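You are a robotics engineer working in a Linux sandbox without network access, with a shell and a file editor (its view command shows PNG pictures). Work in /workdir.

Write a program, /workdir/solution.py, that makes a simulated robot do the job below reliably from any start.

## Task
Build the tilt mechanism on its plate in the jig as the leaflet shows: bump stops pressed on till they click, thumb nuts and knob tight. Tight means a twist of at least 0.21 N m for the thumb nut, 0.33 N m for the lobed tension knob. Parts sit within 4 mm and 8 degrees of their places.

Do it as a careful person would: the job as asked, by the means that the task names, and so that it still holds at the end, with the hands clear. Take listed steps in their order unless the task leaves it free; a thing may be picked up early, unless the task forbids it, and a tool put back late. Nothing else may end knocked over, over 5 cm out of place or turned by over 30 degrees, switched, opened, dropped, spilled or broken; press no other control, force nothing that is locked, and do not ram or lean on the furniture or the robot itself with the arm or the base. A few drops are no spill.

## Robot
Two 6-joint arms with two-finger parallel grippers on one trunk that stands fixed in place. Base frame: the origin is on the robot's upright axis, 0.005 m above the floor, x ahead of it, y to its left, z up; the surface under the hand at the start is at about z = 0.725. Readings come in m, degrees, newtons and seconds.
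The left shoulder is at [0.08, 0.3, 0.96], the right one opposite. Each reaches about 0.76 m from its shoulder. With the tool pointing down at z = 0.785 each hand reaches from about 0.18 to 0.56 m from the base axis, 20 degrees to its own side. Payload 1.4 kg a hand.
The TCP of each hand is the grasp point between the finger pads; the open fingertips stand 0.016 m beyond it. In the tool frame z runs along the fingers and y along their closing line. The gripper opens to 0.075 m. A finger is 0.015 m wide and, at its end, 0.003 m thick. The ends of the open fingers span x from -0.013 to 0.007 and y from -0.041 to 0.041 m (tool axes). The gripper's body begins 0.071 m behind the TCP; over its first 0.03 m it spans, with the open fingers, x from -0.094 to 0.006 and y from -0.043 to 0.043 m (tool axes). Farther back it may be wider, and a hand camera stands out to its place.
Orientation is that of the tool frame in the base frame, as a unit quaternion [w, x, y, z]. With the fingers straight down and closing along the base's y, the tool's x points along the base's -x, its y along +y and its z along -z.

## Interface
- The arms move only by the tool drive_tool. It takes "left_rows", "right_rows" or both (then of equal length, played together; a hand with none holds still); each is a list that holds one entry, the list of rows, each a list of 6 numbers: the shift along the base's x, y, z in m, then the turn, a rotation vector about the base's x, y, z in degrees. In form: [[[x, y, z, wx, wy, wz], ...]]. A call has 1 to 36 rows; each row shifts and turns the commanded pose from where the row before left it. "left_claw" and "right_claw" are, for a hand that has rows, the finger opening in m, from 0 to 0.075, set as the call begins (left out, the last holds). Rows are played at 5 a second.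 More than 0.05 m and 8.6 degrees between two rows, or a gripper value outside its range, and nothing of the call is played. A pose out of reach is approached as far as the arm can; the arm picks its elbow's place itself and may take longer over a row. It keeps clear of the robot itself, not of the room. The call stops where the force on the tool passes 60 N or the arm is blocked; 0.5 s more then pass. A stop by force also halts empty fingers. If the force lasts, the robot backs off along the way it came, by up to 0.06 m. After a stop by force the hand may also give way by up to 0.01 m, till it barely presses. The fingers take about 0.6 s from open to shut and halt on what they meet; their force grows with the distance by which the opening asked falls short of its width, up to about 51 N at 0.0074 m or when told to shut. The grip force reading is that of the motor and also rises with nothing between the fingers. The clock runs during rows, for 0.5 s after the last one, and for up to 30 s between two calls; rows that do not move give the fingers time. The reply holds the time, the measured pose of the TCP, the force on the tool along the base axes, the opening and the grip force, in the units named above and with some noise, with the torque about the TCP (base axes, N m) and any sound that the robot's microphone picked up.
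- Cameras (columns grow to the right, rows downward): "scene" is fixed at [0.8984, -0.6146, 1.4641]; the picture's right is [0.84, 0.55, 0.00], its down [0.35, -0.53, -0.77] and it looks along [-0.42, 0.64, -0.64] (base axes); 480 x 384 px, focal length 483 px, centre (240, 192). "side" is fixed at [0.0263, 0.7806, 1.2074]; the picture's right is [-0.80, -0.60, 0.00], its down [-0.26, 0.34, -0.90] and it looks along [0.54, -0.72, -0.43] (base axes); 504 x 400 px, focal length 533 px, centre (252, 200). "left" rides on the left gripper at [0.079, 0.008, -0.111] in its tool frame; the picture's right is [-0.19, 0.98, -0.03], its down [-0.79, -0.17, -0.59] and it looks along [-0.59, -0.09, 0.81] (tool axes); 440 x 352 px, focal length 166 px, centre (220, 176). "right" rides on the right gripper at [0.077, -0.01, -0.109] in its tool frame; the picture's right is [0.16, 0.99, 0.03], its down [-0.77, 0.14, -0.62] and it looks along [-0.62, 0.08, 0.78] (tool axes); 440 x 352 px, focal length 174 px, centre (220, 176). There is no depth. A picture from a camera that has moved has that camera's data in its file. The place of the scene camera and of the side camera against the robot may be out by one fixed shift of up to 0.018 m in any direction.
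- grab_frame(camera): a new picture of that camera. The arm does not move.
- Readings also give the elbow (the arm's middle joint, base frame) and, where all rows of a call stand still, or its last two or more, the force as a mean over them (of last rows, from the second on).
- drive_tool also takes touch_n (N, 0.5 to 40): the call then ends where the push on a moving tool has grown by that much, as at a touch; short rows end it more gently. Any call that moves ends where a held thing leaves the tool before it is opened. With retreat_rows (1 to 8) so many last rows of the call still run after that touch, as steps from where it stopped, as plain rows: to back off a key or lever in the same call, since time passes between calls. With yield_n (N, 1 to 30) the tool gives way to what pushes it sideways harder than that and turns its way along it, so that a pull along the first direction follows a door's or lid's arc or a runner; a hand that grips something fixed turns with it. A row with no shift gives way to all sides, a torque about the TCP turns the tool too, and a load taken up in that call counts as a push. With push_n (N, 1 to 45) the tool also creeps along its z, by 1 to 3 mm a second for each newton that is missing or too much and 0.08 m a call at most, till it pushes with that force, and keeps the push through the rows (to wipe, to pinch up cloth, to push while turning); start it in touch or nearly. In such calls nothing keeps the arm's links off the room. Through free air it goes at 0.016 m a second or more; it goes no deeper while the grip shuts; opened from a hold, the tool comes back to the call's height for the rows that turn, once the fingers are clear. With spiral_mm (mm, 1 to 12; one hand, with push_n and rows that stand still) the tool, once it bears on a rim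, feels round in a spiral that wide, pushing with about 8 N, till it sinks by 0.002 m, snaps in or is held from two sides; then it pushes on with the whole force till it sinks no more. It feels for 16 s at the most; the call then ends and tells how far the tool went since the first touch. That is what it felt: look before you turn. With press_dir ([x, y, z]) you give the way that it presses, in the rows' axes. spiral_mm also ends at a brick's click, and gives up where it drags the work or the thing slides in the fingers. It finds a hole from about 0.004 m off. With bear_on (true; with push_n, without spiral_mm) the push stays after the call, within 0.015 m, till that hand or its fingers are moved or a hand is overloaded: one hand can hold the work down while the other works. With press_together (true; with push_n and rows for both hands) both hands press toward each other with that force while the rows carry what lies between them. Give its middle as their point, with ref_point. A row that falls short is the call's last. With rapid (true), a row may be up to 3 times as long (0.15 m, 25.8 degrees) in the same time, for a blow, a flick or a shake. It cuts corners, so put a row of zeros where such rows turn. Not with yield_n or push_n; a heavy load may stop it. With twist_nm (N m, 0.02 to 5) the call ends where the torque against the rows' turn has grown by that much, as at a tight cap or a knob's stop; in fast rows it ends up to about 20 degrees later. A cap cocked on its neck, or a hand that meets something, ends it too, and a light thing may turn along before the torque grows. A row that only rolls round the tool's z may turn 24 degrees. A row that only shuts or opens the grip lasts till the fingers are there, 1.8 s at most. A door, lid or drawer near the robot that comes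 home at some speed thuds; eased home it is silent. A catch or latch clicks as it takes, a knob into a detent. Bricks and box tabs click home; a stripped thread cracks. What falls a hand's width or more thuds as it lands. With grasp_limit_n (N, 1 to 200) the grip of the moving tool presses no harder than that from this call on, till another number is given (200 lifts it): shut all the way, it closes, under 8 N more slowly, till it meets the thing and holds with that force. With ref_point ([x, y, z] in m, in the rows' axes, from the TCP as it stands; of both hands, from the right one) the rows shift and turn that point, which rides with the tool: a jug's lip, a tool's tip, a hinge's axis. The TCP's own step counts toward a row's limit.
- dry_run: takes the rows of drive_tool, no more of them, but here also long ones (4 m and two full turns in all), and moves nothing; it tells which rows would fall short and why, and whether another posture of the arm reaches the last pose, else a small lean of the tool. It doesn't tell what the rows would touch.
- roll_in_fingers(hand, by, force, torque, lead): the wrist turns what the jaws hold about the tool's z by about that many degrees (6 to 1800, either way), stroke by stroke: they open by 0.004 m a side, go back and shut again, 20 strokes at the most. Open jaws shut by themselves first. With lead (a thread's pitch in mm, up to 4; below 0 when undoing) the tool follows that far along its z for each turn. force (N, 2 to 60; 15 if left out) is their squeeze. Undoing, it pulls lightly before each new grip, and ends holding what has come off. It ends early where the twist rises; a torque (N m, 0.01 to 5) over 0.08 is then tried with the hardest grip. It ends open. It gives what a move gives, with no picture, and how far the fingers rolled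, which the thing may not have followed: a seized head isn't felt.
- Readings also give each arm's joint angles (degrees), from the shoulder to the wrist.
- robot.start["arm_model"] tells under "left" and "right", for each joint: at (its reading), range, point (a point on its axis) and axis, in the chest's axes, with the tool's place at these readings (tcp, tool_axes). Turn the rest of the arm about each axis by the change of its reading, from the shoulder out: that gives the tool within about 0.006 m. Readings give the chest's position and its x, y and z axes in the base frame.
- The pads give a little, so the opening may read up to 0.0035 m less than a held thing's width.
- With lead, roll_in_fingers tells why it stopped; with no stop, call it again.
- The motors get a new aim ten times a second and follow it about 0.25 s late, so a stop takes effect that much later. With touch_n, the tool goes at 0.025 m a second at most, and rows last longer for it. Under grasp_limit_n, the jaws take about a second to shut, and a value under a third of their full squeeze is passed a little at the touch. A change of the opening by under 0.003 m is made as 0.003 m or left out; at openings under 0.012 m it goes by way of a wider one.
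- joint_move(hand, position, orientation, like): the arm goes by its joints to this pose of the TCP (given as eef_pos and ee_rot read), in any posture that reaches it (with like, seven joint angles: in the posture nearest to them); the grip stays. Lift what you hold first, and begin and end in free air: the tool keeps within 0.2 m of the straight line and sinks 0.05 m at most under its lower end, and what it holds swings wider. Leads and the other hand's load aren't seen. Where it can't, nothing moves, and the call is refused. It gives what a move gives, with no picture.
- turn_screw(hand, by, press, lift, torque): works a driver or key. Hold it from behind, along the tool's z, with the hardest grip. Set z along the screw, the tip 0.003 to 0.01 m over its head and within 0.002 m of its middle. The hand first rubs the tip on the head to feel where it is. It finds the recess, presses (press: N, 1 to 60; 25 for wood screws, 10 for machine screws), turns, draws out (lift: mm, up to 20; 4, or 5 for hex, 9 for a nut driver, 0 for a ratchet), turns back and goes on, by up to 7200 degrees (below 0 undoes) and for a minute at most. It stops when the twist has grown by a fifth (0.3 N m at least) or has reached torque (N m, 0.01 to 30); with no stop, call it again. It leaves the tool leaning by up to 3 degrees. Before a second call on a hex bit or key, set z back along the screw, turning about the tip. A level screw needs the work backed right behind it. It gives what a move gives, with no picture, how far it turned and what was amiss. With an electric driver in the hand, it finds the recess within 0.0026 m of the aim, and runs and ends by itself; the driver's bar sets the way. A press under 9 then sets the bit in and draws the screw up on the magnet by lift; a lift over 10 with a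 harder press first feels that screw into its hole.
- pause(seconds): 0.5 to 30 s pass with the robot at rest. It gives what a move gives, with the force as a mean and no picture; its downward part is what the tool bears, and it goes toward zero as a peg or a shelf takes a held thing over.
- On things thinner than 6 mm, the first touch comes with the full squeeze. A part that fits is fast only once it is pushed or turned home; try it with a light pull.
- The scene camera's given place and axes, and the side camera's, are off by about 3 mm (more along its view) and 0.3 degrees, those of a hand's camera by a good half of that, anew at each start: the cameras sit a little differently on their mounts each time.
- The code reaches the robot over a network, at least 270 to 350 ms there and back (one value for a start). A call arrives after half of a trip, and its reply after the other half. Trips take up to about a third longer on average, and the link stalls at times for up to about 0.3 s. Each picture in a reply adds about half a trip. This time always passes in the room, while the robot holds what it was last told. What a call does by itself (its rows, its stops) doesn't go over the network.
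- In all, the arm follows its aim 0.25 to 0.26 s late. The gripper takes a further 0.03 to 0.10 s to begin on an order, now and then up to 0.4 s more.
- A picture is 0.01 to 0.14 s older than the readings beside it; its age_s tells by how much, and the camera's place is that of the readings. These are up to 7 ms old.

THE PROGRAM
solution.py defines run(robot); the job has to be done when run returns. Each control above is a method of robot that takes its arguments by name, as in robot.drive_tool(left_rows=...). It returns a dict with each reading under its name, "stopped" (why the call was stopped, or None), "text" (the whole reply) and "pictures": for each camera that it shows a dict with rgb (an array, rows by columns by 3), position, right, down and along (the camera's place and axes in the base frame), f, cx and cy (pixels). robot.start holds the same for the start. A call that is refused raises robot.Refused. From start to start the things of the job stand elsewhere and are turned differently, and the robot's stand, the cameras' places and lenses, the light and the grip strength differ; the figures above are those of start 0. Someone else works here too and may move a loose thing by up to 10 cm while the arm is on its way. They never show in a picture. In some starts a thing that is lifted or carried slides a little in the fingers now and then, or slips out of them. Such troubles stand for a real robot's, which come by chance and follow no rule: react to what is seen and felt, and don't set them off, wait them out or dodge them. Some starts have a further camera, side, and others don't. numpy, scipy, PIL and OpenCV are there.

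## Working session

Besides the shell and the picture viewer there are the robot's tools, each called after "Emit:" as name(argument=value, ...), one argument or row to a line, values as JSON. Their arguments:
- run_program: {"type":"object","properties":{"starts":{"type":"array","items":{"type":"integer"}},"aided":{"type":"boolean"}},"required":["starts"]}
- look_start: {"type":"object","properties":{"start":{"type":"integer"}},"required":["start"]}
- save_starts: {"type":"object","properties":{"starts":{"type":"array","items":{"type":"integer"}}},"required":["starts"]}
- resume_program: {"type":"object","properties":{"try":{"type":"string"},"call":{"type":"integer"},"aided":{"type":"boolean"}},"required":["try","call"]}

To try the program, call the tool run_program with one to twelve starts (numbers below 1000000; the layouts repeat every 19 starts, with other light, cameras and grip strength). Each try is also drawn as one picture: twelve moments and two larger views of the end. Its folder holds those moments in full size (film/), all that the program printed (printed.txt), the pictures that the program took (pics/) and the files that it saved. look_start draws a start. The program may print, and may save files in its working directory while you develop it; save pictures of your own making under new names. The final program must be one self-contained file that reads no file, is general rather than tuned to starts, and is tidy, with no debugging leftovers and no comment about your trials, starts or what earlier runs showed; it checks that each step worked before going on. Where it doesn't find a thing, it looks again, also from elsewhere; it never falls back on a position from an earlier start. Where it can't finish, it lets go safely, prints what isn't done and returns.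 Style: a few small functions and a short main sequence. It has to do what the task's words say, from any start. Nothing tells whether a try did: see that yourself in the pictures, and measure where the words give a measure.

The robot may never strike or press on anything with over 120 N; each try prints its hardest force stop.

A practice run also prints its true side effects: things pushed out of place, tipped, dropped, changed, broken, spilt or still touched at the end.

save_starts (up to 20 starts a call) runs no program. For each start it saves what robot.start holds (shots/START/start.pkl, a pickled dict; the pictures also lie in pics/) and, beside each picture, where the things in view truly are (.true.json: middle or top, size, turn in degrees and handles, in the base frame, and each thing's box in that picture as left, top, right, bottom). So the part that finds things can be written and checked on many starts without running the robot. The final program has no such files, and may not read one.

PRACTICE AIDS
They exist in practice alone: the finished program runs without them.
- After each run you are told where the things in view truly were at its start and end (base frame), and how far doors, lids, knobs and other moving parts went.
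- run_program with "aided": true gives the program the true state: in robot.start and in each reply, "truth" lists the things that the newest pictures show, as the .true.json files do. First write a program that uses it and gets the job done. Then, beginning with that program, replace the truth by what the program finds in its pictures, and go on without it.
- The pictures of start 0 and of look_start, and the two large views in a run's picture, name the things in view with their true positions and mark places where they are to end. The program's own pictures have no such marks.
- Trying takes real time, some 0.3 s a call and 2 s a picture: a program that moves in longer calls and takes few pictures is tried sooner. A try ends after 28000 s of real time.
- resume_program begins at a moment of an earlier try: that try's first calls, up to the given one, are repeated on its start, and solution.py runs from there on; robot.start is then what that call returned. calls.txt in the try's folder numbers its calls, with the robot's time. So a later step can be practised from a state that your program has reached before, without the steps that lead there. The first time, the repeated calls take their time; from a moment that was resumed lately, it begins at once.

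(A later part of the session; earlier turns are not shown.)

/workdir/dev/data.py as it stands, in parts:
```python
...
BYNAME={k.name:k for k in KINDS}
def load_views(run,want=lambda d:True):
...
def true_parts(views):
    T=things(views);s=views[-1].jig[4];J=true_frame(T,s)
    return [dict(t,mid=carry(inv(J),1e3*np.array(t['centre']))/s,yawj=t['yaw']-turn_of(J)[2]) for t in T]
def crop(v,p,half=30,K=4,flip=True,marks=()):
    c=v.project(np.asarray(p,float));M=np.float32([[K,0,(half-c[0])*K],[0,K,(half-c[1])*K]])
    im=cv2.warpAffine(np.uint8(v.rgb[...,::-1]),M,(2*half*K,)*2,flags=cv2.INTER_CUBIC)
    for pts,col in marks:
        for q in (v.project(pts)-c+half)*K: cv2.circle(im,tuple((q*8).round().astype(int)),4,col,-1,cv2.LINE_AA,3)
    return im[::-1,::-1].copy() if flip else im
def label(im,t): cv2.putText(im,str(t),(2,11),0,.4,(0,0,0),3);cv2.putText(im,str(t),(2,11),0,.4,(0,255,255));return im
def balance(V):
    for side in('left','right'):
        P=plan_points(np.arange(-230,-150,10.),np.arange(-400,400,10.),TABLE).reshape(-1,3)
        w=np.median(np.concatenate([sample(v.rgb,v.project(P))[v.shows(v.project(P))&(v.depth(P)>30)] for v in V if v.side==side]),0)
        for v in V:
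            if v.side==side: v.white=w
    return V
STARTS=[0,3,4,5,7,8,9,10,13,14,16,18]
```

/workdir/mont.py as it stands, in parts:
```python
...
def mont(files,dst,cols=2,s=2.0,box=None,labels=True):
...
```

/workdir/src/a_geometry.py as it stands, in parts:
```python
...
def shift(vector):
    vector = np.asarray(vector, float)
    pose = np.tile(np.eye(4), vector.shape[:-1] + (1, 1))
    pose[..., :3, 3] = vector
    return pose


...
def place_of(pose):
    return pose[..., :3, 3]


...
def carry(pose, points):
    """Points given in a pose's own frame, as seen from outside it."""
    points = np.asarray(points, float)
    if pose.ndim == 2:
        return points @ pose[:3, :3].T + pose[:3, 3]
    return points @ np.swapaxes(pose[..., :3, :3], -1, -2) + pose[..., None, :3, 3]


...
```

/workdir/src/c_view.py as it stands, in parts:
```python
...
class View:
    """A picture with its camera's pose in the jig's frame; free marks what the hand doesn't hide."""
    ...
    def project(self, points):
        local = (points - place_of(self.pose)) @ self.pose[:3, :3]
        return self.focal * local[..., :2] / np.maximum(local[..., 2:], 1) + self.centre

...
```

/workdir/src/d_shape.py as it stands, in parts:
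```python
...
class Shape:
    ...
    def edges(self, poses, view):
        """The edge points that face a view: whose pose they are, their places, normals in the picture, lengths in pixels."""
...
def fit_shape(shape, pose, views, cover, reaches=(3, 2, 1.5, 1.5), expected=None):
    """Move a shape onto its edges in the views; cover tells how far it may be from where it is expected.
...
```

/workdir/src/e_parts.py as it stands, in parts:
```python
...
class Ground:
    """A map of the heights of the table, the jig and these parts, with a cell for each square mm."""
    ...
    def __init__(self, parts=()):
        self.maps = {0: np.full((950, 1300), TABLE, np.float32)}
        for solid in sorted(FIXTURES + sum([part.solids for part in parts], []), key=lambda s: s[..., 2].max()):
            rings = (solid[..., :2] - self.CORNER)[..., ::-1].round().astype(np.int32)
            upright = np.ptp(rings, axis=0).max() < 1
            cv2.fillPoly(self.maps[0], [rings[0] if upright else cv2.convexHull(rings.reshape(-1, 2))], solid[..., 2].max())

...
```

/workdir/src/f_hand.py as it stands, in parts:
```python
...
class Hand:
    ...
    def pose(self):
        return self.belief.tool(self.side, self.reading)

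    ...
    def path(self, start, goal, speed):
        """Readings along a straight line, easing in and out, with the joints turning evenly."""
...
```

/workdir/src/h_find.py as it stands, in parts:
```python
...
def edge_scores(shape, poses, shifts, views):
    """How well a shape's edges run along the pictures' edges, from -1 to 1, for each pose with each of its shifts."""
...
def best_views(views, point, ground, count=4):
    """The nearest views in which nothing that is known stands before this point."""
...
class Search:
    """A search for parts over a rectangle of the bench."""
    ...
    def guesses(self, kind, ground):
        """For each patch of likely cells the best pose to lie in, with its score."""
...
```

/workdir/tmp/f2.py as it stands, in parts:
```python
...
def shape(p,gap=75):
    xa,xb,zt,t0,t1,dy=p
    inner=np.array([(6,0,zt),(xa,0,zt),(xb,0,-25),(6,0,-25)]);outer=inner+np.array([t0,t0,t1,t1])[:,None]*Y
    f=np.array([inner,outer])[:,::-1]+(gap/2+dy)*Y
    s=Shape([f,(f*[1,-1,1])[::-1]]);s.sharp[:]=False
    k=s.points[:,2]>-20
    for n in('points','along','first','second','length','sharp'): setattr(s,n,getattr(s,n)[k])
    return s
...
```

```bash
cd /workdir && cat src/g_plan.py src/h_find.py src/i_bench.py solution.py dev/exp.py dev/data.py dev/harness.py tmp/d1.py
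```

```text
from f_hand import *
from collections import namedtuple
# ---------------------------------------------------------------- choosing how to take a part

PAD = 8 * Z
LEANS = np.arange(-35, 56, 5.)
OPEN_BY, LET_GO_BY = 12, 7
Way = namedtuple("Way", "cost hand grasp width goal")


def tilt_of(pose):
    return np.degrees(np.arccos(np.clip(pose[..., 2, 2], -1, 1)))


def grasps(kind, pose):
    """Tool poses round a part with a level closing line, and the width that they meet."""
    for line, point, width in kind.grips:
        axis = pose[:3, :3] @ (Z if line is None else line)
        if line is None and abs(axis[2]) > 0.99:
            headings = np.arange(0, 360, 10.)
        elif line is None:
            headings = heading_of(axis) + np.array([0, 180])
        elif abs(axis[2]) < 0.25:
            headings = heading_of(axis) + np.array([90, -90])
        else:
            continue
        yield (tool_pose(carry(pose, point), *np.meshgrid(headings, LEANS)) @ shift(-PAD)).reshape(-1, 4, 4), width


def strain(hand, poses):
    """What speaks against these tool poses for the arm; infinite where they or the room above them are out of reach."""
    slack = np.minimum(hand.slack(poses), hand.slack(shift(40 * Z) @ poses))
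    return np.where(slack < 4, np.inf, np.maximum(25 - slack, 0) ** 2 / 100)


def clearance(hand, ground, poses, gap):
    """How far the hand could sink from these poses, and a cost for things that stand close by."""
    tips, rest = hand.points(gap)
    room = np.minimum(ground.headroom(poses, tips, 2) - 1.5, ground.headroom(poses, rest, 4) - 2)
    near = [ground.headroom(poses, points, margin) - np.minimum(room, 0) for points, margin in ((tips, 4), (rest, 9))]
    return room, np.clip(-near[0] / 3, 0, 1.5) + np.clip(-near[1] / 5, 0, 1.5)


def picks(hand, ground, kind, pose):
    """The ways in which a hand can take a part, the best first."""
    ways = []
    for poses, width in grasps(kind, pose):
        costs = strain(hand, poses) + ((180 - tilt_of(poses)) / 30) ** 2
        poses, costs = poses[costs < np.inf], costs[costs < np.inf]
        room, crowd = clearance(hand, ground, poses, width + OPEN_BY)
        lifts = np.maximum(-room, 0)
        ways += [Way(cost + lift / 5, hand, shift(lift * Z) @ grasp, width, None)
                 for cost, grasp, lift in zip(costs + crowd, poses, lifts) if lift < 5]
    return sorted(ways, key=lambda way: way.cost)


def placing(hand, ground, hold, width, goals, care):
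    """The cost and the best of these poses for a part that sits in the hand as hold tells."""
    poses = goals @ inv(hold)
    leans = 180 - tilt_of(poses)
    goals, poses, leans = goals[leans < 62], poses[leans < 62], leans[leans < 62]
    costs = strain(hand, poses) + (care * leans / 30) ** 2 if len(goals) else leans
    goals, poses, costs = goals[costs < np.inf], poses[costs < np.inf], costs[costs < np.inf]
    if not len(goals):
        return np.inf, None
    for gap in (width, width + LET_GO_BY):
        room, crowd = clearance(hand, ground, poses, gap)
        costs = np.where(room < -1, np.inf, costs + crowd * care / 2)
    return costs.min(), goals[costs.argmin()]


def best_way(hands, grounds, kind, pose, goals, care=1):
    """The cheapest way to bring a part from a pose to one of the goals; grounds are with and without the part."""
    best = Way(np.inf, None, None, 0, None)
    for hand in hands:
        tried = set()
        for way in picks(hand, grounds[0], kind, pose):
            in_part = inv(pose) @ way.grasp
            likeness = tuple((in_part[2] if kind.round else in_part.ravel()).round(1))
            if way.cost < best.cost and likeness not in tried:
                tried.add(likeness)
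                cost, goal = placing(hand, grounds[1], inv(in_part), way.width, goals, care)
                best = min(best, way._replace(cost=way.cost + cost, goal=goal), key=lambda way: way.cost)
    return best
from g_plan import *
# ---------------------------------------------------------------- finding parts in the pictures

CELL, TILE = 3, 24


def grain(view):
    """For each pixel the direction of the edge there as a doubled angle, faint ones fading out, and whether it is free."""
    if not hasattr(view, "grain"):
        smooth = cv2.GaussianBlur(view.rgb, (0, 0), 0.7)
        slope = (cv2.Sobel(smooth, -1, 1, 0) + 1j * cv2.Sobel(smooth, -1, 0, 1)) / 8
        energy = np.sum(np.abs(slope) ** 2, -1)
        doubled = np.sum(slope ** 2, -1) / (energy + 12 + 4 * np.median(energy)) * view.free
        view.grain = np.dstack([127 * doubled.real, 127 * doubled.imag, view.free]).astype(np.int8)
    return view.grain


def edge_scores(shape, poses, shifts, views):
    """How well a shape's edges run along the pictures' edges, from -1 to 1, for each pose with each of its shifts."""
    total, weight = np.zeros((2,) + shifts.shape[:2])
    for view in views:
        owner, points, normals, length = shape.edges(poses, view)
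        pixels = view.project(points[:, None] + shifts[owner]).round().astype(int)
        image = grain(view)
        found = image[pixels[..., 1].clip(0, len(image) - 1), pixels[..., 0].clip(0, image.shape[1] - 1)]
        doubled = (normals @ [1, 1j]) ** 2 / 127
        shares = (owner == np.arange(len(poses))[:, None]) * np.minimum(length, 8)
        total += shares @ (found[..., 0] * doubled.real[:, None] + found[..., 1] * doubled.imag[:, None])
        weight += shares @ found[..., 2]
    return total / (weight + 25)


def score_of(kind, pose, views):
    return edge_scores(kind.shape, pose[None], np.zeros((1, 1, 3)), views)[0, 0]


def best_views(views, point, ground, count=4):
    """The nearest views in which nothing that is known stands before this point."""
    good = []
    for view in views:
        sight = place_of(view.pose) - point
        ray = point + unit(sight) * np.arange(24, 140, 2.)[:, None]
        if view.depth(point) > 40 and view.shows(view.project(point)) and np.all(ray[:, 2] > ground.height(ray)):
            good.append((norm(sight), view))
    return [view for _, view in sorted(good, key=lambda pair: pair[0])[:count]]


class Search:
    """A search for parts over a rectangle of the bench."""

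    def __init__(self, views, ground, xs, ys):
        self.views, self.cells = views, plan_points(np.arange(*xs, CELL), np.arange(*ys, CELL), 0)
        self.cells[..., 2] = ground.floor(self.cells)
        points, self.seen = self.cells + 6 * Z, []
        for view in views:
            shown = np.nonzero(view.shows(view.project(points)) & (view.depth(points) > 40))
            pixels = view.project(points[shown])
            red, green, blue = np.log(sample(cv2.blur(view.rgb, (3, 3)), pixels).clip(3) / view.white).T
            colours = np.c_[red - green, green - blue, np.log(np.exp([red, green, blue]).mean(0))]
            busy = sample(cv2.blur(norm(grain(view)[..., :2] / np.float32(127), axis=-1), (11, 11)), pixels)
            weights = (200 / norm(points[shown] - place_of(view.pose), axis=-1)) ** 4
            self.seen.append((shown, np.float32(colours), busy, np.float32(weights)))

    def likely(self, kind):
        """The cells near which the pictures have the kind's colour."""
        votes, total = np.zeros((2,) + self.cells.shape[:2])
        for shown, colours, busy, weights in self.seen:
            fits = np.all((colours > kind.colour[0]) & (colours < kind.colour[1]), 1)
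            votes[shown] += weights * fits * (busy > 0.2 if kind in (BUSH, SLEEVE, PIN, LEVER) else 1)
            total[shown] += weights
        return cv2.dilate(np.uint8(votes > 0.55 * total + 0.05), np.ones((3, 3))) > 0

    def guesses(self, kind, ground):
        """For each patch of likely cells the best pose to lie in, with its score."""
        cells = self.cells[self.likely(kind) & (ground.height(self.cells) < self.cells[..., 2] + 13)]
        patches = np.unique(cells[:, :2] // TILE, axis=0, return_inverse=True)[1]
        for patch in np.unique(patches):
            places = cells[patches == patch]
            views = best_views(self.views, places.mean(0) + 10 * Z, ground)
            shifts = np.broadcast_to(places - places.mean(0), (len(kind.rests),) + places.shape)
            scores = edge_scores(kind.shape, shift(places.mean(0)) @ kind.rests, shifts, views)
            rest, place = np.unravel_index(scores.argmax(), scores.shape)
            yield scores.max(), shift(places[place]) @ kind.rests[rest]
from g_plan import *
# ---------------------------------------------------------------- moving about the bench

STATIONS = [(410, 150, 135, 20, 5), (390, 30, 135, -60, 5), (290, 70, 135, -10, 0), (290, 200, 135, -35, 0),
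            (290, 340, 135, 0, 0), (400, 410, 135, 25, 5), (420, 280, 135, -30, 5), (550, 380, 135, -20, 25),
            (630, 270, 120, -20, 38), (560, 200, 135, 20, 25), (610, 90, 135, -15, 38), (520, 50, 135, -40, 25)]
WORK_PLACE = 405
HANDLE = Kind("long stud", 1, Shape([drum(8, 0, 99)]), [(None, 62 * Z, 8)])


class Bench:
    """The hands, the parts as far as they are known, and the pictures that still hold."""

    def __init__(self, robot):
        self.robot, self.belief, self.parts, self.views = robot, Belief(), [], []
        self.hands = [Hand(robot, self.belief, side) for side in ("left", "right")]
        self.find_jig(robot.start["pictures"]["scene"])

    def find_jig(self, picture):
        found = self.belief.to_base(search_jig(View(picture, self.belief.to_jig(camera_pose(picture))), 200))
        self.belief.mean[:4] = np.r_[place_of(found), turn_of(found)[2]]

    def ground(self, *without):
        return Ground([part for part in self.parts if part not in without])

    def station(self, hand, x, y, height, heading, lean):
        """A tool pose that is fixed to the robot, given for the left hand and mirrored for the right."""
        sign = 1 if hand.side == "left" else -1
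        return self.belief.to_jig(tool_pose([x, sign * y, self.belief.mean[2] + height], sign * heading, lean))

    def travel(self, hand, goal, gap=None):
        """Go up as far as needed, across, and down to the goal."""
        for other in self.hands:
            if other is not hand and not other.parked:
                hand.parked = True
                self.travel(other, self.station(other, 270, 430, 190, 30, 0))
                other.parked = True
        hand.parked, start = False, hand.pose
        points = np.concatenate(hand.points(max(hand.gap, gap or 0)))[::2]
        if hand.part:
            points = np.r_[points, carry(hand.hold, hand.part.kind.shape.points)]
        path = self.belief.to_jig(np.array(hand.path(*self.belief.to_base(np.array([start, goal])), 50)))
        height = np.max(path[:, 2, 3] - self.ground(hand.part).headroom(path, points, 14)) + 15
        raised = [shift(max(height - pose[2, 3], 0) * Z) @ pose for pose in (start, goal)]
        if raised[0] is not start and height > start[2, 3] + 3 and gap is not None:
            hand.move(raised[0])
            hand.move(raised[1], *[goal][:int(height > goal[2, 3])], gap=gap)
        else:
            hand.move(*raised[int(height < start[2, 3] + 3):], *[goal][:int(height > goal[2, 3])], gap=gap)

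    def look(self, hand, **options):
        self.views.append(hand.look(**options))
        return self.views[-1]

    def survey(self):
        """Look the whole bench over with both hands."""
        self.views = []
        for hand in self.hands:
            for station in STATIONS:
                self.travel(hand, self.station(hand, *station), gap=99)
                self.look(hand, fingers=True)

    def slide_jig(self, handle, target):
        """Take the jig by a handle and draw it over the table till its origin is at the target in the base frame."""
        step = place_of(self.belief.to_jig(shift([*target, self.belief.mean[2]])))
        ways = sum([picks(hand, self.ground(), handle.kind, handle.pose) for hand in self.hands], [])
        way = min(ways, key=lambda way: way.cost + strain(way.hand, shift(step) @ way.grasp))
        hand = way.hand
        self.travel(hand, shift(45 * Z) @ way.grasp, gap=way.width + 2 * OPEN_BY)
        self.look(hand)
        hand.move(way.grasp, speed=80)
        self.look(hand)
        hand.move(way.grasp)
        hand.bear(way.grasp, rest=3, gap=0)
        before = self.belief.to_base(hand.pose)
        hand.bear(shift(step) @ way.grasp, speed=35, rest=2)
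        self.belief.mean[:2] += place_of(self.belief.to_base(hand.pose) - before)[:2]
        self.belief.doubt_jig(8)
        self.look(hand)
        hand.move(hand.pose, rest=2, gap=way.width + 2 * OPEN_BY)
        hand.move(shift(60 * Z) @ hand.pose, speed=100)
        self.belief.doubt_jig(3)
        self.look(hand)
import sys;sys.path.insert(0,'/workdir/dev')
from exp import *
import util
def run(robot):
    robot=Logged(robot);B=Bench(robot);b=B.belief
    TAG[0]='survey';B.survey();say('survey',robot.t,[int(v.agree) for v in B.views],b.mean[:5])
    B.parts=rough_parts(util.truth(which()%19),b)
    dz=np.median([p.pose[2,3]-19.5 for p in B.parts if p.kind in(PIN,LEVER)]);say('dz',dz)
    for p in B.parts: p.pose[2,3]-=dz
    todo=[]
    for p in B.parts:
        ways=sorted(sum([picks(h,B.ground(),p.kind,p.pose)[:1] for h in B.hands],[]),key=lambda w:w.cost)
        if ways: todo.append((ways[0].hand.side,p.pose[1,3],p,ways[0]))
        else: say('no pick',p.kind.name,p.middle)
    for _,_,p,w in sorted(todo,key=lambda t:t[:2]):
        TAG[0]=p.kind.name;B.travel(w.hand,shift(45*Z)@w.grasp,gap=w.width+OPEN_BY);v=B.look(w.hand)
        say(p.kind.name,p.middle.round(),w.hand.side,'cost',w.cost,'lean',180-tilt_of(w.grasp),v.agree,w.hand.reply['stopped'] or '')
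    TAG[0]='pull';y=b.mean[1];B.slide_jig(Part(HANDLE,shift([*LONG_STUD,0])),(WORK_PLACE,np.clip(y,-30,30)));say('pulled',robot.t,b.mean[:5],[int(v.agree) for v in B.views[-4:]],B.views[-2].miss)
    B.parts=[]
    TAG[0]='survey2';B.survey();say('survey',robot.t,[int(v.agree) for v in B.views],b.mean[:5])
import os;os.environ['OMP_NUM_THREADS']=os.environ['OPENBLAS_NUM_THREADS']='1'
import sys;sys.path[:0]=['/workdir/src','/workdir/dev']
from i_bench import *
from harness import *
cv2.setNumThreads(1)
_look=Hand.look
TAG=['']
def look(h,**k):
    v=_look(h,**k)
    if hasattr(h.robot,'n'):
        pickle.dump(dict(n=h.robot.n,side=h.side,pose=v.pose,tool=v.tool,gap=h.gap,agree=v.agree,jig=h.belief.mean[:5].copy(),tag=TAG[0],miss=v.miss,t=h.robot.t,
                     part=h.part and h.part.kind.name,hold=h.hold),open('views.pkl','ab'))
    return v
Hand.look=look
def which(): return int(os.getcwd().split('start')[-1])
def rep(h,tag,T=None):
    say(tag,'n%d t%.0f'%(h.robot.n,h.robot.t),place_of(h.pose).round(1),'' if T is None else step_between(T,h.pose).round(1),'F',h.read('force').round(),'gap %.1f'%h.gap,(h.reply['stopped'] or '')[:90],*[l for l in h.reply['text'].split('\n') if not l.startswith(('left','right','t:','chest','truth','stopped'))])
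def rel(h,d,w=(0,0,0),n=1,still=0,**k):
    return h.follow([stepped(h.aim,np.r_[d,w]*min(i+1,n)/n) for i in range(n+still)],**k)
BYNAME={k.name:k for k in KINDS}
def rough_parts(things,b):
    out=[]
    for t in things:
        k=BYNAME.get(t['name'])
        if k is None: continue
        c=b.to_jig(shift(1e3*np.array(t['centre']))@turn(Z,t['yaw']+(-90 if k in(BUSH,COVER) else 90 if k in (PIN,LEVER) else 0)))
        if k is LEVER: c=shift(place_of(c))
        out.append(Part(k,c@shift(-k.middle)))
    return out
import os;os.environ['OMP_NUM_THREADS']=os.environ['OPENBLAS_NUM_THREADS']='1'
import sys,glob,pickle;sys.path[:0]=['/workdir/src','/workdir/dev','/workdir']
from h_find import *
from harness import load_calls
from mont import mont
import util
np.set_printoptions(precision=2,suppress=True,linewidth=200)
BYNAME={k.name:k for k in KINDS}
def load_views(run,want=lambda d:True):
    log=load_calls(run);fs=sorted((f for f in glob.glob(run+'/pics/*.png') if '/000_' not in f),key=lambda f:int(f.split('/')[-1].split('_')[0]))
    files=dict(zip([n for n,l in enumerate(log) if l[0]=='grab_frame'],fs));out=[];f=open(run+'/views.pkl','rb')
    while True:
        try: d=pickle.load(f)
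        except EOFError: return out
        if not want(d): continue
        v=View(util.loadpic(files[d['n']]),d['pose']);v.__dict__.update(d);v.truth=log[d['n']][2].get('truth');v.file=files[d['n']];s=d['jig'][4]
        for so in fingers_shown(d['gap']*s): v.hide(carry(d['tool'],so.reshape(-1,3)/s))
        out.append(v)
def things(views):
    "distinct true things seen in these views, latest first"
    out=[]
    for v in views[::-1]:
        for t in v.truth or []:
            if not any(t['name']==o['name'] and norm(np.subtract(t['centre'],o['centre']))<.012 for o in out): out.append(t)
    return out
LEVER_MID=np.array([29,353.3,19.5])
def true_frame(T,s):
    N={t['name']:t for t in T};lv=N['height lever rod'];c=1e3*np.array(lv['centre']);yaw=(lv['yaw']+90+90)%180-90
    if 'thrust disc' in N:
        y=heading_of(c-1e3*np.array(N['thrust disc']['centre']))-heading_of(LEVER_MID-[92,-235,0])
        if abs(y-yaw)<1.2: yaw=y
    return shift(c)@turn(Z,yaw)@shift(-LEVER_MID*s)
def true_parts(views):
    T=things(views);s=views[-1].jig[4];J=true_frame(T,s)
    return [dict(t,mid=carry(inv(J),1e3*np.array(t['centre']))/s,yawj=t['yaw']-turn_of(J)[2]) for t in T]
def crop(v,p,half=30,K=4,flip=True,marks=()):
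    c=v.project(np.asarray(p,float));M=np.float32([[K,0,(half-c[0])*K],[0,K,(half-c[1])*K]])
    im=cv2.warpAffine(np.uint8(v.rgb[...,::-1]),M,(2*half*K,)*2,flags=cv2.INTER_CUBIC)
    for pts,col in marks:
        for q in (v.project(pts)-c+half)*K: cv2.circle(im,tuple((q*8).round().astype(int)),4,col,-1,cv2.LINE_AA,3)
    return im[::-1,::-1].copy() if flip else im
def label(im,t): cv2.putText(im,str(t),(2,11),0,.4,(0,0,0),3);cv2.putText(im,str(t),(2,11),0,.4,(0,255,255));return im
def balance(V):
    for side in('left','right'):
        P=plan_points(np.arange(-230,-150,10.),np.arange(-400,400,10.),TABLE).reshape(-1,3)
        w=np.median(np.concatenate([sample(v.rgb,v.project(P))[v.shows(v.project(P))&(v.depth(P)>30)] for v in V if v.side==side]),0)
        for v in V:
            if v.side==side: v.white=w
    return V
STARTS=[0,3,4,5,7,8,9,10,13,14,16,18]
"dev only: logging wrapper round the robot"
import pickle,time,numpy as np,cv2,os
np.set_printoptions(precision=2,suppress=True,linewidth=200)
def say(*a): print(*[round(float(x),2) if isinstance(x,(float,np.floating)) else x for x in a],file=open('log.txt','a'))
class Logged:
    def __init__(s,robot,n=0):
        s._r=robot;s.start=robot.start;s.Refused=robot.Refused;s.n=n;s.t=robot.start['t'];s.truth=robot.start.get('truth');s.last=robot.start
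        s.f=open('calls.pkl','ab');pickle.dump(('start',{},{k:v for k,v in robot.start.items() if k!='pictures'}),s.f)
    def __getattr__(s,name):
        if name.startswith('_'): raise AttributeError(name)
        def f(**k):
            r=getattr(s._r,name)(**k);s.n+=1;s.t=r.get('t',s.t);s.truth=r.get('truth',s.truth);s.last=r
            pickle.dump((name,k,{a:b for a,b in r.items() if a!='pictures'}),s.f);s.f.flush()
            return r
        return f
def load_calls(d):
    out=[];f=open(d+'/calls.pkl','rb')
    while True:
        try: out.append(pickle.load(f))
        except EOFError: return out
import sys,time;sys.path[:0]=['/workdir/dev']
from data import *
for k in KINDS: print(k.name,len(k.shape.points),len(k.rests),end='; ')
for i in map(int,sys.argv[1:]):
    V=balance(load_views(f'runs/010_start{i}',lambda d:d['tag']=='survey'));T=true_parts(V);G=Ground();t=time.time()
    S=Search(V,G,(-300,250),(-480,480));print('\nstart',i,'%.1fs'%(time.time()-t))
    for k in KINDS:
        if k in(PIN,LEVER): continue
        t=time.time();g=sorted(S.guesses(k,G),key=lambda g:-g[0]);out=[];kept=[]
        for s,p in g:
            m=carry(p,k.middle)
            if any(norm(m-o)<14 for o in kept): continue
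            kept.append(m);d,n=min((norm(m-t['mid']),t['name']) for t in T)
            out.append('%.2f %s'%(s,('*%.0f'%d if n==k.name else n[-6:]) if d<12 else str(m[:2].round())))
            if len(out)>k.count+2: break
        print('%-15s %3d %.1fs'%(k.name,len(g),time.time()-t),' | '.join(out))
```

```bash
cd /workdir && sed -i 's/cv2.convexHull(rings.reshape(-1, 2))\], solid\[..., 2\].max())/cv2.convexHull(rings.reshape(-1, 2))], float(solid[..., 2].max()))/' src/e_parts.py && time python tmp/d1.py 0 9; cat mont.py; cat dev/util.py
```

```text
bump stop 252 26; saddle bush 98 72; pivot pin 480 36; small spring 168 13; height lever rod 832 144; spacer sleeve 240 13; mechanism cover 600 144; thumb nut 168 13; tension spring 288 13; thrust disc 192 13; tension knob 540 10; 
start 0 0.5s
bump stop        11 0.1s 0.60 *2 | 0.58 *1 | 0.12 [138. 366.] | 0.09 [ 93. 378.] | 0.07 [-123.   -3.]
saddle bush     333 14.0s 0.36 *3 | 0.35 t disc | 0.32 [-27.   9.] | 0.30 [222.  66.] | 0.30 [-162. -444.]
small spring     72 0.3s 0.48 [-156. -447.] | 0.46 [-198. -345.] | 0.44 mb nut | 0.44 mb nut
spacer sleeve   561 4.5s 0.58 [-33.   6.] | 0.55 *2 | 0.47 *1 | 0.46 [27.  6.] | 0.45 [ -36. -129.] | 0.45 *2 | 0.43 [  27. -129.]
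mechanism cover 212 85.4s 0.42 [ -15. -336.] | 0.39 [   3. -285.] | 0.37 [234.  81.] | 0.37 [234. 120.]
thumb nut        72 0.3s 0.81 [-198. -345.] | 0.80 [-156. -447.] | 0.67 *1 | 0.64 *3 | 0.31 spring | 0.31 [  21. -135.] | 0.27 [ -30. -132.]
tension spring    4 0.1s 0.38 *1 | 0.37 [ 171. -183.]
thrust disc     681 9.1s 0.70 *8 | 0.42 [ 237. -210.] | 0.41 [ 210. -150.] | 0.40 [-159. -441.]
tension knob    114 1.8s 0.62 [ 174. -255.] | 0.40 [ 192. -258.] | 0.31 [ -12. -321.] | 0.29 [   0. -312.]

start 9 0.5s
bump stop        13 0.2s 0.70 *2 | 0.60 *2 | 0.36 [120. 363.] | 0.16 [ 66. 285.] | 0.11 [ 93. 360.]
saddle bush     292 13.9s 0.44 *4 | 0.31 [201.  -6.] | 0.31 [ 249. -207.] | 0.30 [ -90. -432.] | 0.30 [ 249. -222.]
small spring     17 0.1s 0.54 mb nut | 0.49 [ -87. -441.] | 0.47 *2 | 0.43 [ -33. -435.]
spacer sleeve   570 5.5s 0.68 *2 | 0.63 *2 | 0.63 *1 | 0.52 [-33.   3.] | 0.47 [-36. 129.] | 0.43 [27.  3.] | 0.43 [ -84. -438.]
mechanism cover 258 107.3s 0.45 [ -15. -276.] | 0.43 [ -15. -321.] | 0.31 [234. 114.] | 0.31 [ -18. -222.]
thumb nut        17 0.1s 0.70 *3 | 0.67 [ -87. -441.] | 0.66 [ -30. -435.] | 0.62 *4 | 0.28 spring | 0.21 [-18. 306.]
tension spring    4 0.0s 0.41 *4 | 0.37 [174.  -3.]
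thrust disc     646 9.0s 0.53 *7 | 0.45 [243. 162.] | 0.43 [ -90. -432.] | 0.41 [222. 165.]
tension knob    124 2.0s 0.58 [ 156. -297.] | 0.34 [  -9. -300.] | 0.27 [ 141. -297.] | 0.20 [ -87. -105.]
import sys,cv2,numpy as np,os
def mont(files,dst,cols=2,s=2.0,box=None,labels=True):
    ims=[]
    for f in files:
        im=cv2.imread(f) if isinstance(f,str) else f
        if box: im=im[box[1]:box[3],box[0]:box[2]]
        im=cv2.resize(im,None,fx=s,fy=s,interpolation=cv2.INTER_CUBIC)
        if labels and isinstance(f,str): cv2.putText(im,os.path.basename(f)[:-4],(4,16),0,0.55,(0,255,255),1)
        ims.append(im)
    H=max(i.shape[0] for i in ims);W=max(i.shape[1] for i in ims)
    ims=[cv2.copyMakeBorder(i,0,H-i.shape[0],0,W-i.shape[1],0) for i in ims]
    while len(ims)%cols: ims.append(ims[0]*0)
    cv2.imwrite(dst,np.vstack([np.hstack(ims[i:i+cols]) for i in range(0,len(ims),cols)]))
if __name__=='__main__':
    import argparse
    p=argparse.ArgumentParser();p.add_argument('files',nargs='+');p.add_argument('-c',type=int,default=2);p.add_argument('-s',type=float,default=2);p.add_argument('-o',default='/workdir/tmp/a.png');p.add_argument('-b',type=int,nargs=4)
    a=p.parse_args();mont(a.files,a.o,a.c,a.s,a.b)
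import json,numpy as np,cv2,pickle
np.set_printoptions(precision=4,suppress=True,linewidth=170)
def loadpic(f):
    f=f[:-4] if f.endswith('.png') else f
    d=json.load(open(f+'.json')); d={k:(np.array(v) if isinstance(v,list) else v) for k,v in d.items()}
    d['rgb']=cv2.imread(f+'.png')[:,:,::-1].copy(); return d
def ray(p,u,v):
    d=p['along']+p['right']*(u-p['cx'])/p['f']+p['down']*(v-p['cy'])/p['f']; return d/np.linalg.norm(d)
def tri(obs):
    A=np.zeros((3,3));b=np.zeros(3)
    for p,u,v in obs:
        d=ray(p,u,v);M=np.eye(3)-np.outer(d,d);A+=M;b+=M@p['position']
    return np.linalg.solve(A,b)
def onz(p,u,v,z):
    d=ray(p,u,v);return p['position']+d*(z-p['position'][2])/d[2]
import glob
def truth(i):
    seen={}
    for f in glob.glob(f'/workdir/shots/{i}/pics/*.true.json'):
        for t in json.load(open(f))['things']: seen[(t['name'],tuple(t['centre']))]=t
    return list(seen.values())
def true_board(i):
    "rough board frame from the truth: origin, yaw, scale"
    T={t['name']:t for t in truth(i)}
    s=(T['mechanism cover']['size'][0]+T['height lever rod']['size'][1])/(0.190+0.1776)
    yaw=np.radians(T['height lever rod']['yaw']+90); c,sn=np.cos(yaw),np.sin(yaw); R=np.array([[c,-sn,0],[sn,c,0],[0,0,1]])
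    o=np.array(T['height lever rod']['centre'])-R@np.array([0.035,0.342,0.0185])*s
    return o,R,s
real	4m15.136s
user	3m47.169s
sys	0m26.210s
```

View /workdir/leaflet.png

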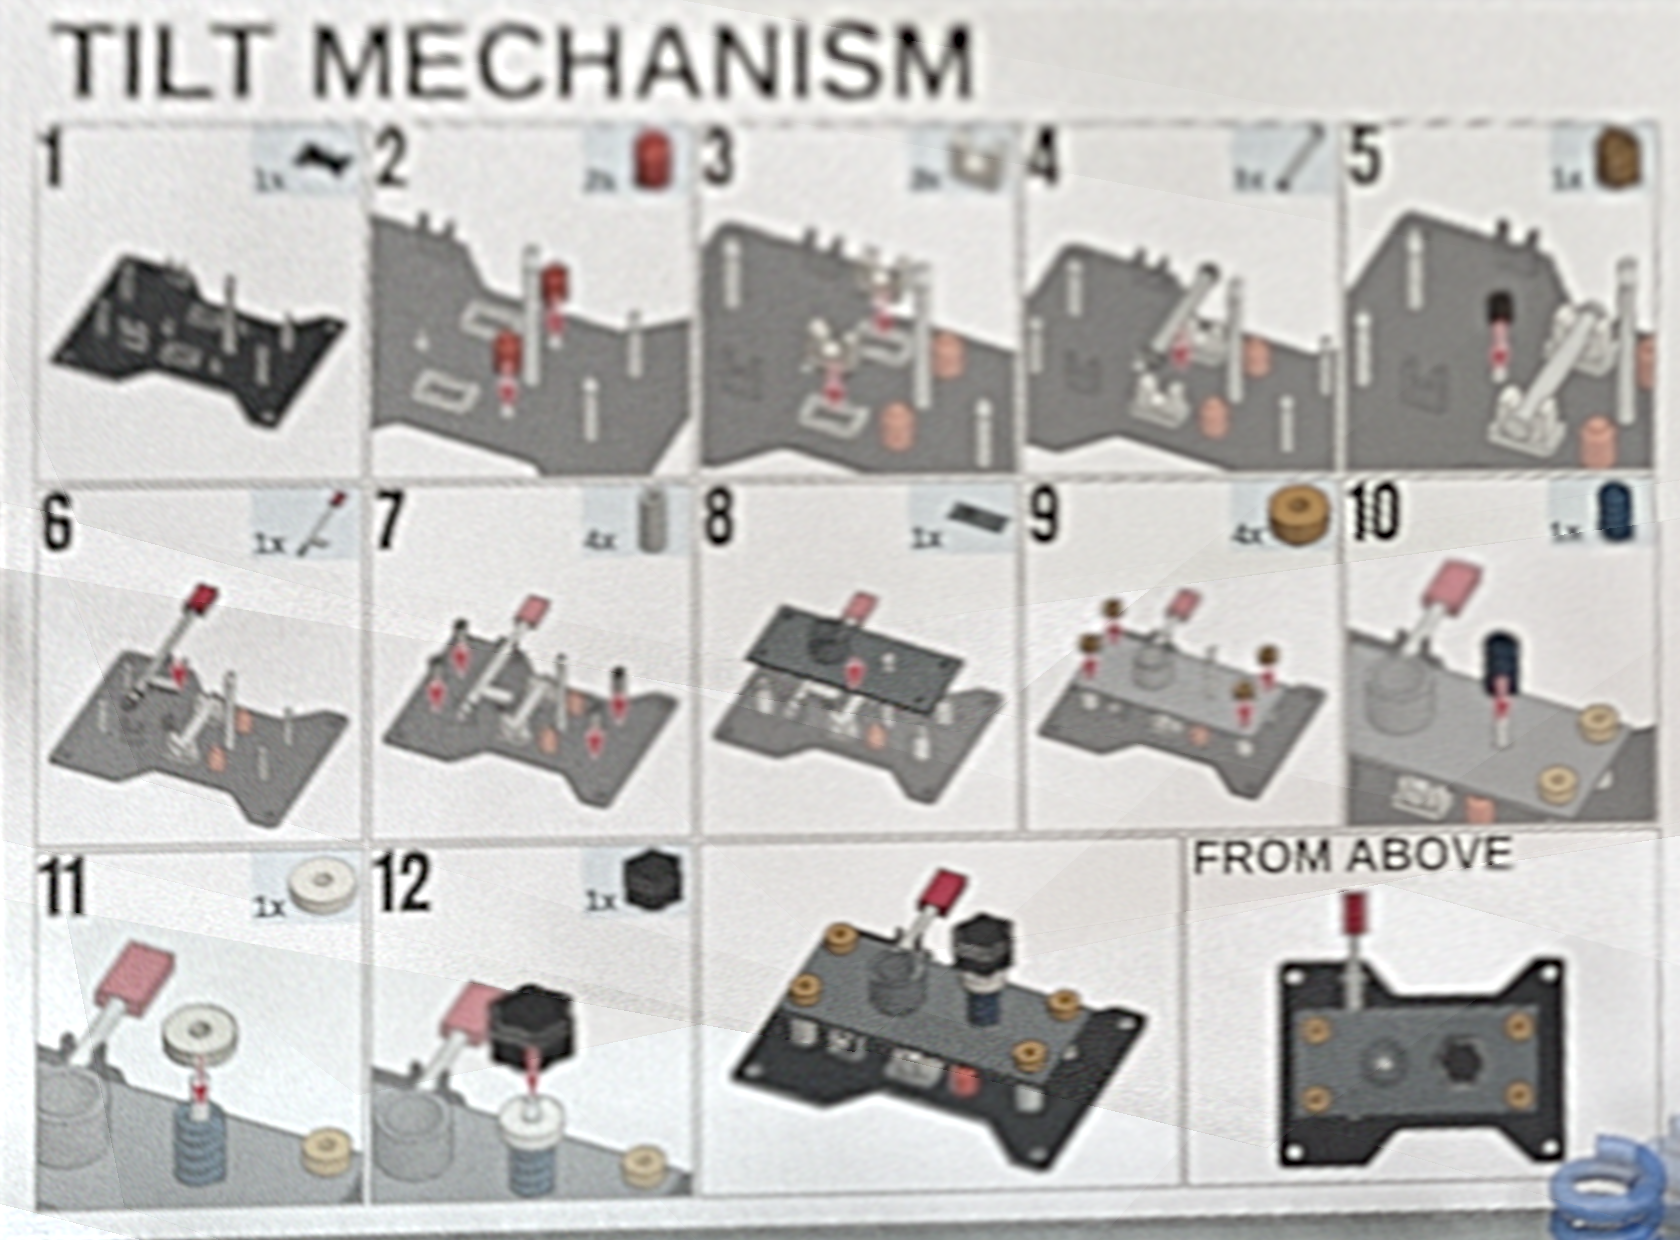

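View /workdir/start0/pics/000_scene.png

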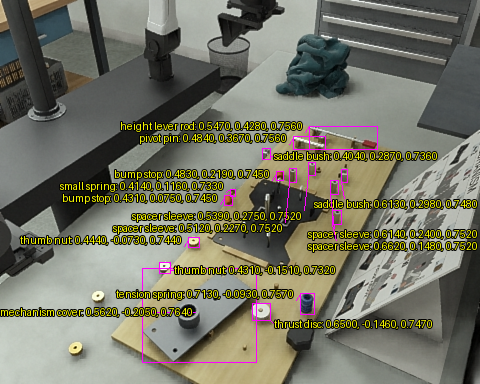

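```bash
cd /workdir && cat tmp/f2.py; python - <<'E'
import sys;sys.path[:0]=['/workdir/dev']
from data import *
import collections
D=collections.defaultdict(list)
for i in STARTS:
    V=load_views(f'runs/010_start{i}',lambda d:d['tag']=='survey');T=true_parts(V);s=V[-1].jig[4]
    for t in T: D[t['name']].append((i,(np.array(t['size'])*1e3/s).round(1).tolist(),t['mid'].round(0).tolist(),round(t['yawj'])))
    print(i,round(s,3),end='; ')
print()
for k,v in D.items():
    print(k,len(v))
    for r in v[:7]: print('   ',r)
print(T[0])
E
```

```text
import sys;sys.path[:0]=['/workdir/tmp']
from f1 import *
from scipy.optimize import least_squares
V=[]
for i in range(19):
    st=pickle.load(open(f'shots/{i}/start.pkl','rb'))
    for side in('left','right'): V.append(toolview(st,side))
def shape(p,gap=75):
    xa,xb,zt,t0,t1,dy=p
    inner=np.array([(6,0,zt),(xa,0,zt),(xb,0,-25),(6,0,-25)]);outer=inner+np.array([t0,t0,t1,t1])[:,None]*Y
    f=np.array([inner,outer])[:,::-1]+(gap/2+dy)*Y
    s=Shape([f,(f*[1,-1,1])[::-1]]);s.sharp[:]=False
    k=s.points[:,2]>-20
    for n in('points','along','first','second','length','sharp'): setattr(s,n,getattr(s,n)[k])
    return s
p=np.array([-6,-45,16,3,12,0.]);C=np.diag([3,3,3,.01,.01,.01])**2
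for it in range(5):
    S=shape(p);R=[fit_shape(S,np.eye(4),[v],C,(6,4,3,2,1.5)) for v in V];P=np.array([place_of(r[0]) for r in R]);ok=np.array([r[2] for r in R])>.5
    print(p,'agree',np.median([r[2] for r in R]),ok.sum(),'mean',P[ok].mean(0),'sd',P[ok].std(0))
    obs=[]
    for v,r,o in zip(V,R,ok):
        if not o: continue
        pts,px,n,sh,cl=find_edges(S,r[0],v,2);loc=carry(inv(r[0]),pts);idx=np.array([norm(S.points-q,axis=1).argmin() for q in loc]);obs.append((v,idx,px,n,np.sqrt(sh*cl),place_of(r[0])))
    J=[]
    for k in range(6):
        q=p.copy();q[k]+=1e-4;J.append((shape(q).points-S.points)/1e-4)
    J=np.array(J)
    def res(x):
        pts=S.points+np.tensordot(x[:6],J,1);t=x[6:].reshape(-1,3)
        return np.concatenate([np.sum((v.project(pts[idx]+tt)-px)*n,1)*w for (v,idx,px,n,w,_),tt in zip(obs,t)]+[.02*t.ravel(),20*t.mean(0),.05*x[:6]])
    x=least_squares(res,np.r_[np.zeros(6),np.array([o[-1] for o in obs]).ravel()],loss='soft_l1',f_scale=.3).x;p=p+x[:6];print(' rms',np.median(np.abs(res(x))))
print(np.c_[P,[r[2] for r in R],[np.sqrt(np.diag(inv(r[1][:3,:3]+np.eye(3)/9))) for r in R]][:16])
0 0.987; 3 0.98; 4 0.981; 5 0.999; 7 0.94; 8 0.955; 9 0.93; 10 0.935; 13 0.967; 14 0.965; 16 0.942; 18 0.988; 
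saddle bush 24
    (0, [24.3, 12.2, 22.3], [-126.0, 221.0, -1.0], 95)
    (0, [24.3, 12.2, 22.3], [86.0, 217.0, 11.0], 114)
    (3, [23.5, 12.2, 22.4], [-36.0, 194.0, 12.0], -158)
    (3, [23.5, 12.2, 22.4], [-113.0, 117.0, 12.0], 168)
    (4, [23.4, 12.2, 22.4], [-82.0, 197.0, 11.0], 29)
    (4, [23.4, 12.2, 22.4], [-107.0, 149.0, 11.0], -93)
    (5, [24.0, 12.0, 22.0], [119.0, 272.0, 12.0], 102)
pivot pin 12
    (0, [14.2, 84.1, 14.2], [-39.0, 296.0, 19.0], -90)
    (3, [14.3, 83.6, 14.3], [-39.0, 295.0, 19.0], 90)
    (4, [14.3, 83.6, 14.3], [-37.0, 295.0, 20.0], -90)
    (5, [14.0, 84.1, 14.0], [-38.0, 296.0, 20.0], -90)
    (7, [13.8, 84.1, 13.8], [-39.0, 296.0, 20.0], -90)
    (8, [13.6, 83.8, 13.6], [-39.0, 295.0, 20.0], 90)
    (9, [14.0, 83.9, 14.0], [-38.0, 296.0, 20.0], -90)
small spring 12
    (0, [13.2, 13.2, 15.2], [-128.0, 47.0, -4.0], 52)
    (3, [13.3, 13.3, 15.3], [167.0, 322.0, 8.0], -146)
    (4, [13.2, 13.2, 15.3], [-103.0, 78.0, 8.0], 146)
    (5, [13.0, 13.0, 15.0], [-88.0, 216.0, 8.0], -113)
    (7, [12.8, 12.8, 14.9], [180.0, 324.0, 8.0], -52)
    (8, [12.6, 12.6, 14.7], [63.0, 274.0, 8.0], -172)
    (9, [12.9, 12.9, 15.1], [-103.0, 205.0, 9.0], -21)
height lever rod 12
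    (0, [44.6, 184.5, 14.2], [29.0, 353.0, 19.0], -90)
    (3, [44.9, 184.6, 14.3], [29.0, 353.0, 19.0], -90)
    (4, [44.8, 184.5, 14.3], [29.0, 353.0, 20.0], -90)
    (5, [45.0, 184.1, 14.0], [29.0, 353.0, 20.0], -90)
    (7, [44.7, 184.1, 13.8], [29.0, 353.0, 20.0], -90)
    (8, [45.0, 184.4, 13.6], [29.0, 353.0, 20.0], -90)
    (9, [45.2, 183.9, 14.0], [29.0, 353.0, 20.0], -90)
spacer sleeve 48
    (0, [14.2, 14.2, 30.4], [10.0, 199.0, 15.0], 3)
    (0, [14.2, 14.2, 30.4], [-21.0, 153.0, 15.0], 30)
    (0, [14.2, 14.2, 30.4], [83.0, 158.0, 15.0], 101)
    (0, [14.2, 14.2, 30.4], [125.0, 62.0, 15.0], 49)
    (3, [14.3, 14.3, 29.6], [157.0, 262.0, 15.0], 98)
    (3, [14.3, 14.3, 29.6], [37.0, 206.0, 15.0], 40)
    (3, [14.3, 14.3, 29.6], [126.0, 144.0, 15.0], -68)
mechanism cover 12
    (0, [197.6, 84.1, 30.4], [-1.0, -288.0, 28.0], 75)
    (3, [197.9, 83.6, 29.6], [5.0, -264.0, 28.0], 90)
    (4, [197.7, 83.6, 29.6], [-14.0, -253.0, 28.0], 96)
    (5, [197.1, 84.1, 30.0], [-13.0, -280.0, 28.0], 122)
    (7, [196.9, 84.1, 29.8], [-5.0, -279.0, 25.0], -28)
    (8, [196.9, 83.8, 30.4], [-1.0, -233.0, 28.0], 88)
    (9, [196.8, 83.9, 30.1], [-17.0, -268.0, 28.0], 96)
tension spring 12
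    (0, [23.3, 23.3, 39.5], [159.0, -185.0, 21.0], 12)
    (3, [22.4, 22.4, 39.8], [167.0, -160.0, 21.0], 108)
    (4, [22.4, 22.4, 39.7], [141.0, 72.0, 21.0], -90)
    (5, [23.0, 23.0, 40.0], [147.0, -144.0, 21.0], -154)
    (7, [23.4, 23.4, 39.4], [161.0, 126.0, 21.0], 111)
    (8, [23.0, 23.0, 39.8], [126.0, 36.0, 21.0], -122)
    (9, [22.6, 22.6, 39.8], [168.0, 7.0, 21.0], -160)
thrust disc 12
    (0, [32.4, 32.4, 8.1], [92.0, -234.0, 10.0], -90)
    (3, [31.6, 31.6, 8.2], [92.0, -234.0, 11.0], -90)
    (4, [31.6, 31.6, 8.2], [92.0, -233.0, 10.0], -90)
    (5, [32.0, 32.0, 8.0], [92.0, -233.0, 11.0], -90)
    (7, [31.9, 31.9, 7.4], [92.0, -233.0, 11.0], -90)
    (8, [31.4, 31.4, 8.4], [92.0, -233.0, 11.0], -90)
    (9, [32.3, 32.3, 7.5], [92.0, -233.0, 11.0], -90)
bump stop 24
    (0, [16.2, 16.2, 21.3], [-51.0, 147.0, 8.0], -161)
    (0, [16.2, 16.2, 21.3], [-114.0, 5.0, 8.0], -136)
    (3, [16.3, 16.3, 21.4], [-141.0, 161.0, -1.0], -167)
    (3, [16.3, 16.3, 21.4], [-97.0, 227.0, 9.0], 136)
    (4, [16.3, 16.3, 21.4], [-67.0, 145.0, 8.0], 155)
    (4, [16.3, 16.3, 21.4], [123.0, 264.0, 8.0], 146)
    (5, [16.0, 16.0, 21.0], [-93.0, 169.0, 9.0], 172)
thumb nut 25
    (0, [22.3, 22.3, 13.2], [-130.0, -224.0, -5.0], -68)
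    (0, [22.3, 22.3, 13.2], [-111.0, -146.0, 7.0], 135)
    (3, [22.4, 22.4, 13.3], [-112.0, -35.0, 7.0], 104)
    (3, [22.4, 22.4, 13.3], [-128.0, -170.0, -5.0], -10)
    (4, [22.4, 22.4, 13.2], [-111.0, -174.0, 7.0], 67)
    (4, [22.4, 22.4, 13.2], [-126.0, -42.0, -2.0], -150)
    (5, [22.0, 22.0, 13.0], [-110.0, 50.0, 7.0], 55)
{'name': 'saddle bush', 'centre': [0.342, 0.045, 0.749], 'size': [0.024, 0.012, 0.022], 'yaw': -104.0, 'tilt': 90, 'foot_top_z': [0.737, 0.761], 'mid': array([-150.57,  104.37,    0.28]), 'yawj': np.float64(-102.70835746190218)}
```

```bash
cd /workdir && cat > dev/inst.py <<'E'
"instances of parts in run 010 with their nearest views, cached small"
from data import *
def overlay(v,shape,pose,mid,half=28,K=5):
    _,pts,_,_=shape.edges(pose[None],v)
    return crop(v,mid,half,K,marks=[(pts,(0,255,0))])
def small(v,p,half):
    "a copy of the view cut down round a point"
    c=v.project(p).round().astype(int);x0,y0=np.maximum(c-half,0);w=View.__new__(View)
    w.__dict__.update({k:x for k,x in v.__dict__.items() if k not in('truth','grain')})
    w.rgb=np.uint8(v.rgb[y0:c[1]+half,x0:c[0]+half]);w.free=v.free[y0:c[1]+half,x0:c[0]+half].copy();w.free[:2]=w.free[-2:]=0;w.free[:,:2]=w.free[:,-2:]=0;w.centre=v.centre-[x0,y0];return w
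def start_pose(k,t,views):
    if k in(PIN,LEVER,DISC): return HOMES[k]
    poses=shift(t['mid'])@shift(-carry(k.rests,[k.middle])[:,0])@k.rests
    sc=edge_scores(k.shape,poses,np.broadcast_to(np.array([[x,y,0.] for x in(-1.5,0,1.5) for y in(-1.5,0,1.5)]),(len(poses),9,3)),views).max(1)
    return poses[sc.argmax()]
def load():
    I=pickle.load(open('/workdir/tmp/inst.pkl','rb'))
    for d in I:
        d['kind']=BYNAME[d['name']]
        for v in d['views']: v.rgb=np.float32(v.rgb)
    return I
if __name__=='__main__':
    out=[]
    for i in STARTS:
        V=balance(load_views(f'runs/010_start{i}',lambda d:d['tag'] not in('pull','survey2')));T=true_parts([v for v in V if v.tag=='survey']);G=Ground()
        if not any(t['name']=='tension knob' for t in T):
            S=Search(V,G,(100,250),(-400,300));s,p=max(S.guesses(KNOB,G),key=lambda g:g[0]);T.append(dict(name='tension knob',mid=carry(p,KNOB.middle),tilt=0));print(i,'knob',s,T[-1])
        for t in T:
            k=BYNAME.get(t['name'])
            if k is None: continue
            vs=[small(v,t['mid'],150 if k in(COVER,LEVER) else 80 if k is PIN else 50) for v in best_views(V,t['mid']+(14*Z if k is COVER else 0),G,6)]
            if not vs: continue
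            for v in vs: v.rgb=np.float32(v.rgb)
            p=start_pose(k,t,vs)
            for v in vs: v.rgb=np.uint8(v.rgb);v.__dict__.pop('grain',0)
            out.append(dict(start=i,name=k.name,t=t,views=vs,pose=p))
    pickle.dump(out,open('/workdir/tmp/inst.pkl','wb'))
E
rm tmp/ba.pkl tmp/rows.pkl; time python dev/inst.py; ls -la tmp/inst.pkl
cat > tmp/o1.py <<'E'
import sys;sys.path[:0]=['/workdir/dev']
from inst import *
I=load();ims=[];C=np.diag([3,3,1,3,3,10.])**2
half,K=int(sys.argv[1]),int(sys.argv[2]);n=int(sys.argv[3])
for nm in sys.argv[4:]:
    L=[d for d in I if nm in d['name']];L.sort(key=lambda d:norm(place_of(d['views'][0].pose)-d['t']['mid']))
    for d in L[:n]:
        k=d['kind'];p,w,a=fit_shape(k.shape,d['pose'],d['views'][:4],C);m=carry(p,k.middle)
        for v in d['views'][:1]:
            ims+=[label(crop(v,m,half,K),'%d t%s %.2f'%(d['start'],d['t'].get('tilt'),a)),overlay(v,k.shape,p,m,half,K)]
mont(ims,'tmp/a.png',max(2,1700//(2*half*K)//2*2),1)
E
python tmp/o1.py 20 5 4 bump saddle small spacer thumb 'tension spring' thrust
```

```text
0 knob 0.544443602621622 {'name': 'tension knob', 'mid': array([ 175., -253.,   17.]), 'tilt': 0}
3 knob 0.12689840666199917 {'name': 'tension knob', 'mid': array([ 166., -172.,   17.]), 'tilt': 0}
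4 knob 0.595650876840615 {'name': 'tension knob', 'mid': array([ 175., -244.,   17.]), 'tilt': 0}
5 knob 0.3962133056433281 {'name': 'tension knob', 'mid': array([ 223., -268.,    5.]), 'tilt': 0}
7 knob 0.1378127640041386 {'name': 'tension knob', 'mid': array([202., -22.,   5.]), 'tilt': 0}
8 knob 0.3789093016451983 {'name': 'tension knob', 'mid': array([ 100., -340.,   17.]), 'tilt': 0}
9 knob 0.41597731235327173 {'name': 'tension knob', 'mid': array([ 160., -295.,   17.]), 'tilt': 0}
10 knob 0.5267728550147209 {'name': 'tension knob', 'mid': array([ 196., -286.,    5.]), 'tilt': 0}
13 knob 0.43289077885035493 {'name': 'tension knob', 'mid': array([ 244., -262.,    5.]), 'tilt': 0}
14 knob 0.12402250417173125 {'name': 'tension knob', 'mid': array([ 121., -130.,   17.]), 'tilt': 0}
16 knob 0.652008441208921 {'name': 'tension knob', 'mid': array([ 145., -346.,   17.]), 'tilt': 0}
18 knob 0.5486596090938974 {'name': 'tension knob', 'mid': array([ 127., -325.,   17.]), 'tilt': 0}
-rw-r--r-- 1 agent agent 86989229 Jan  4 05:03 tmp/inst.pkl
real	0m20.213s
user	0m19.316s
sys	0m0.750s
```

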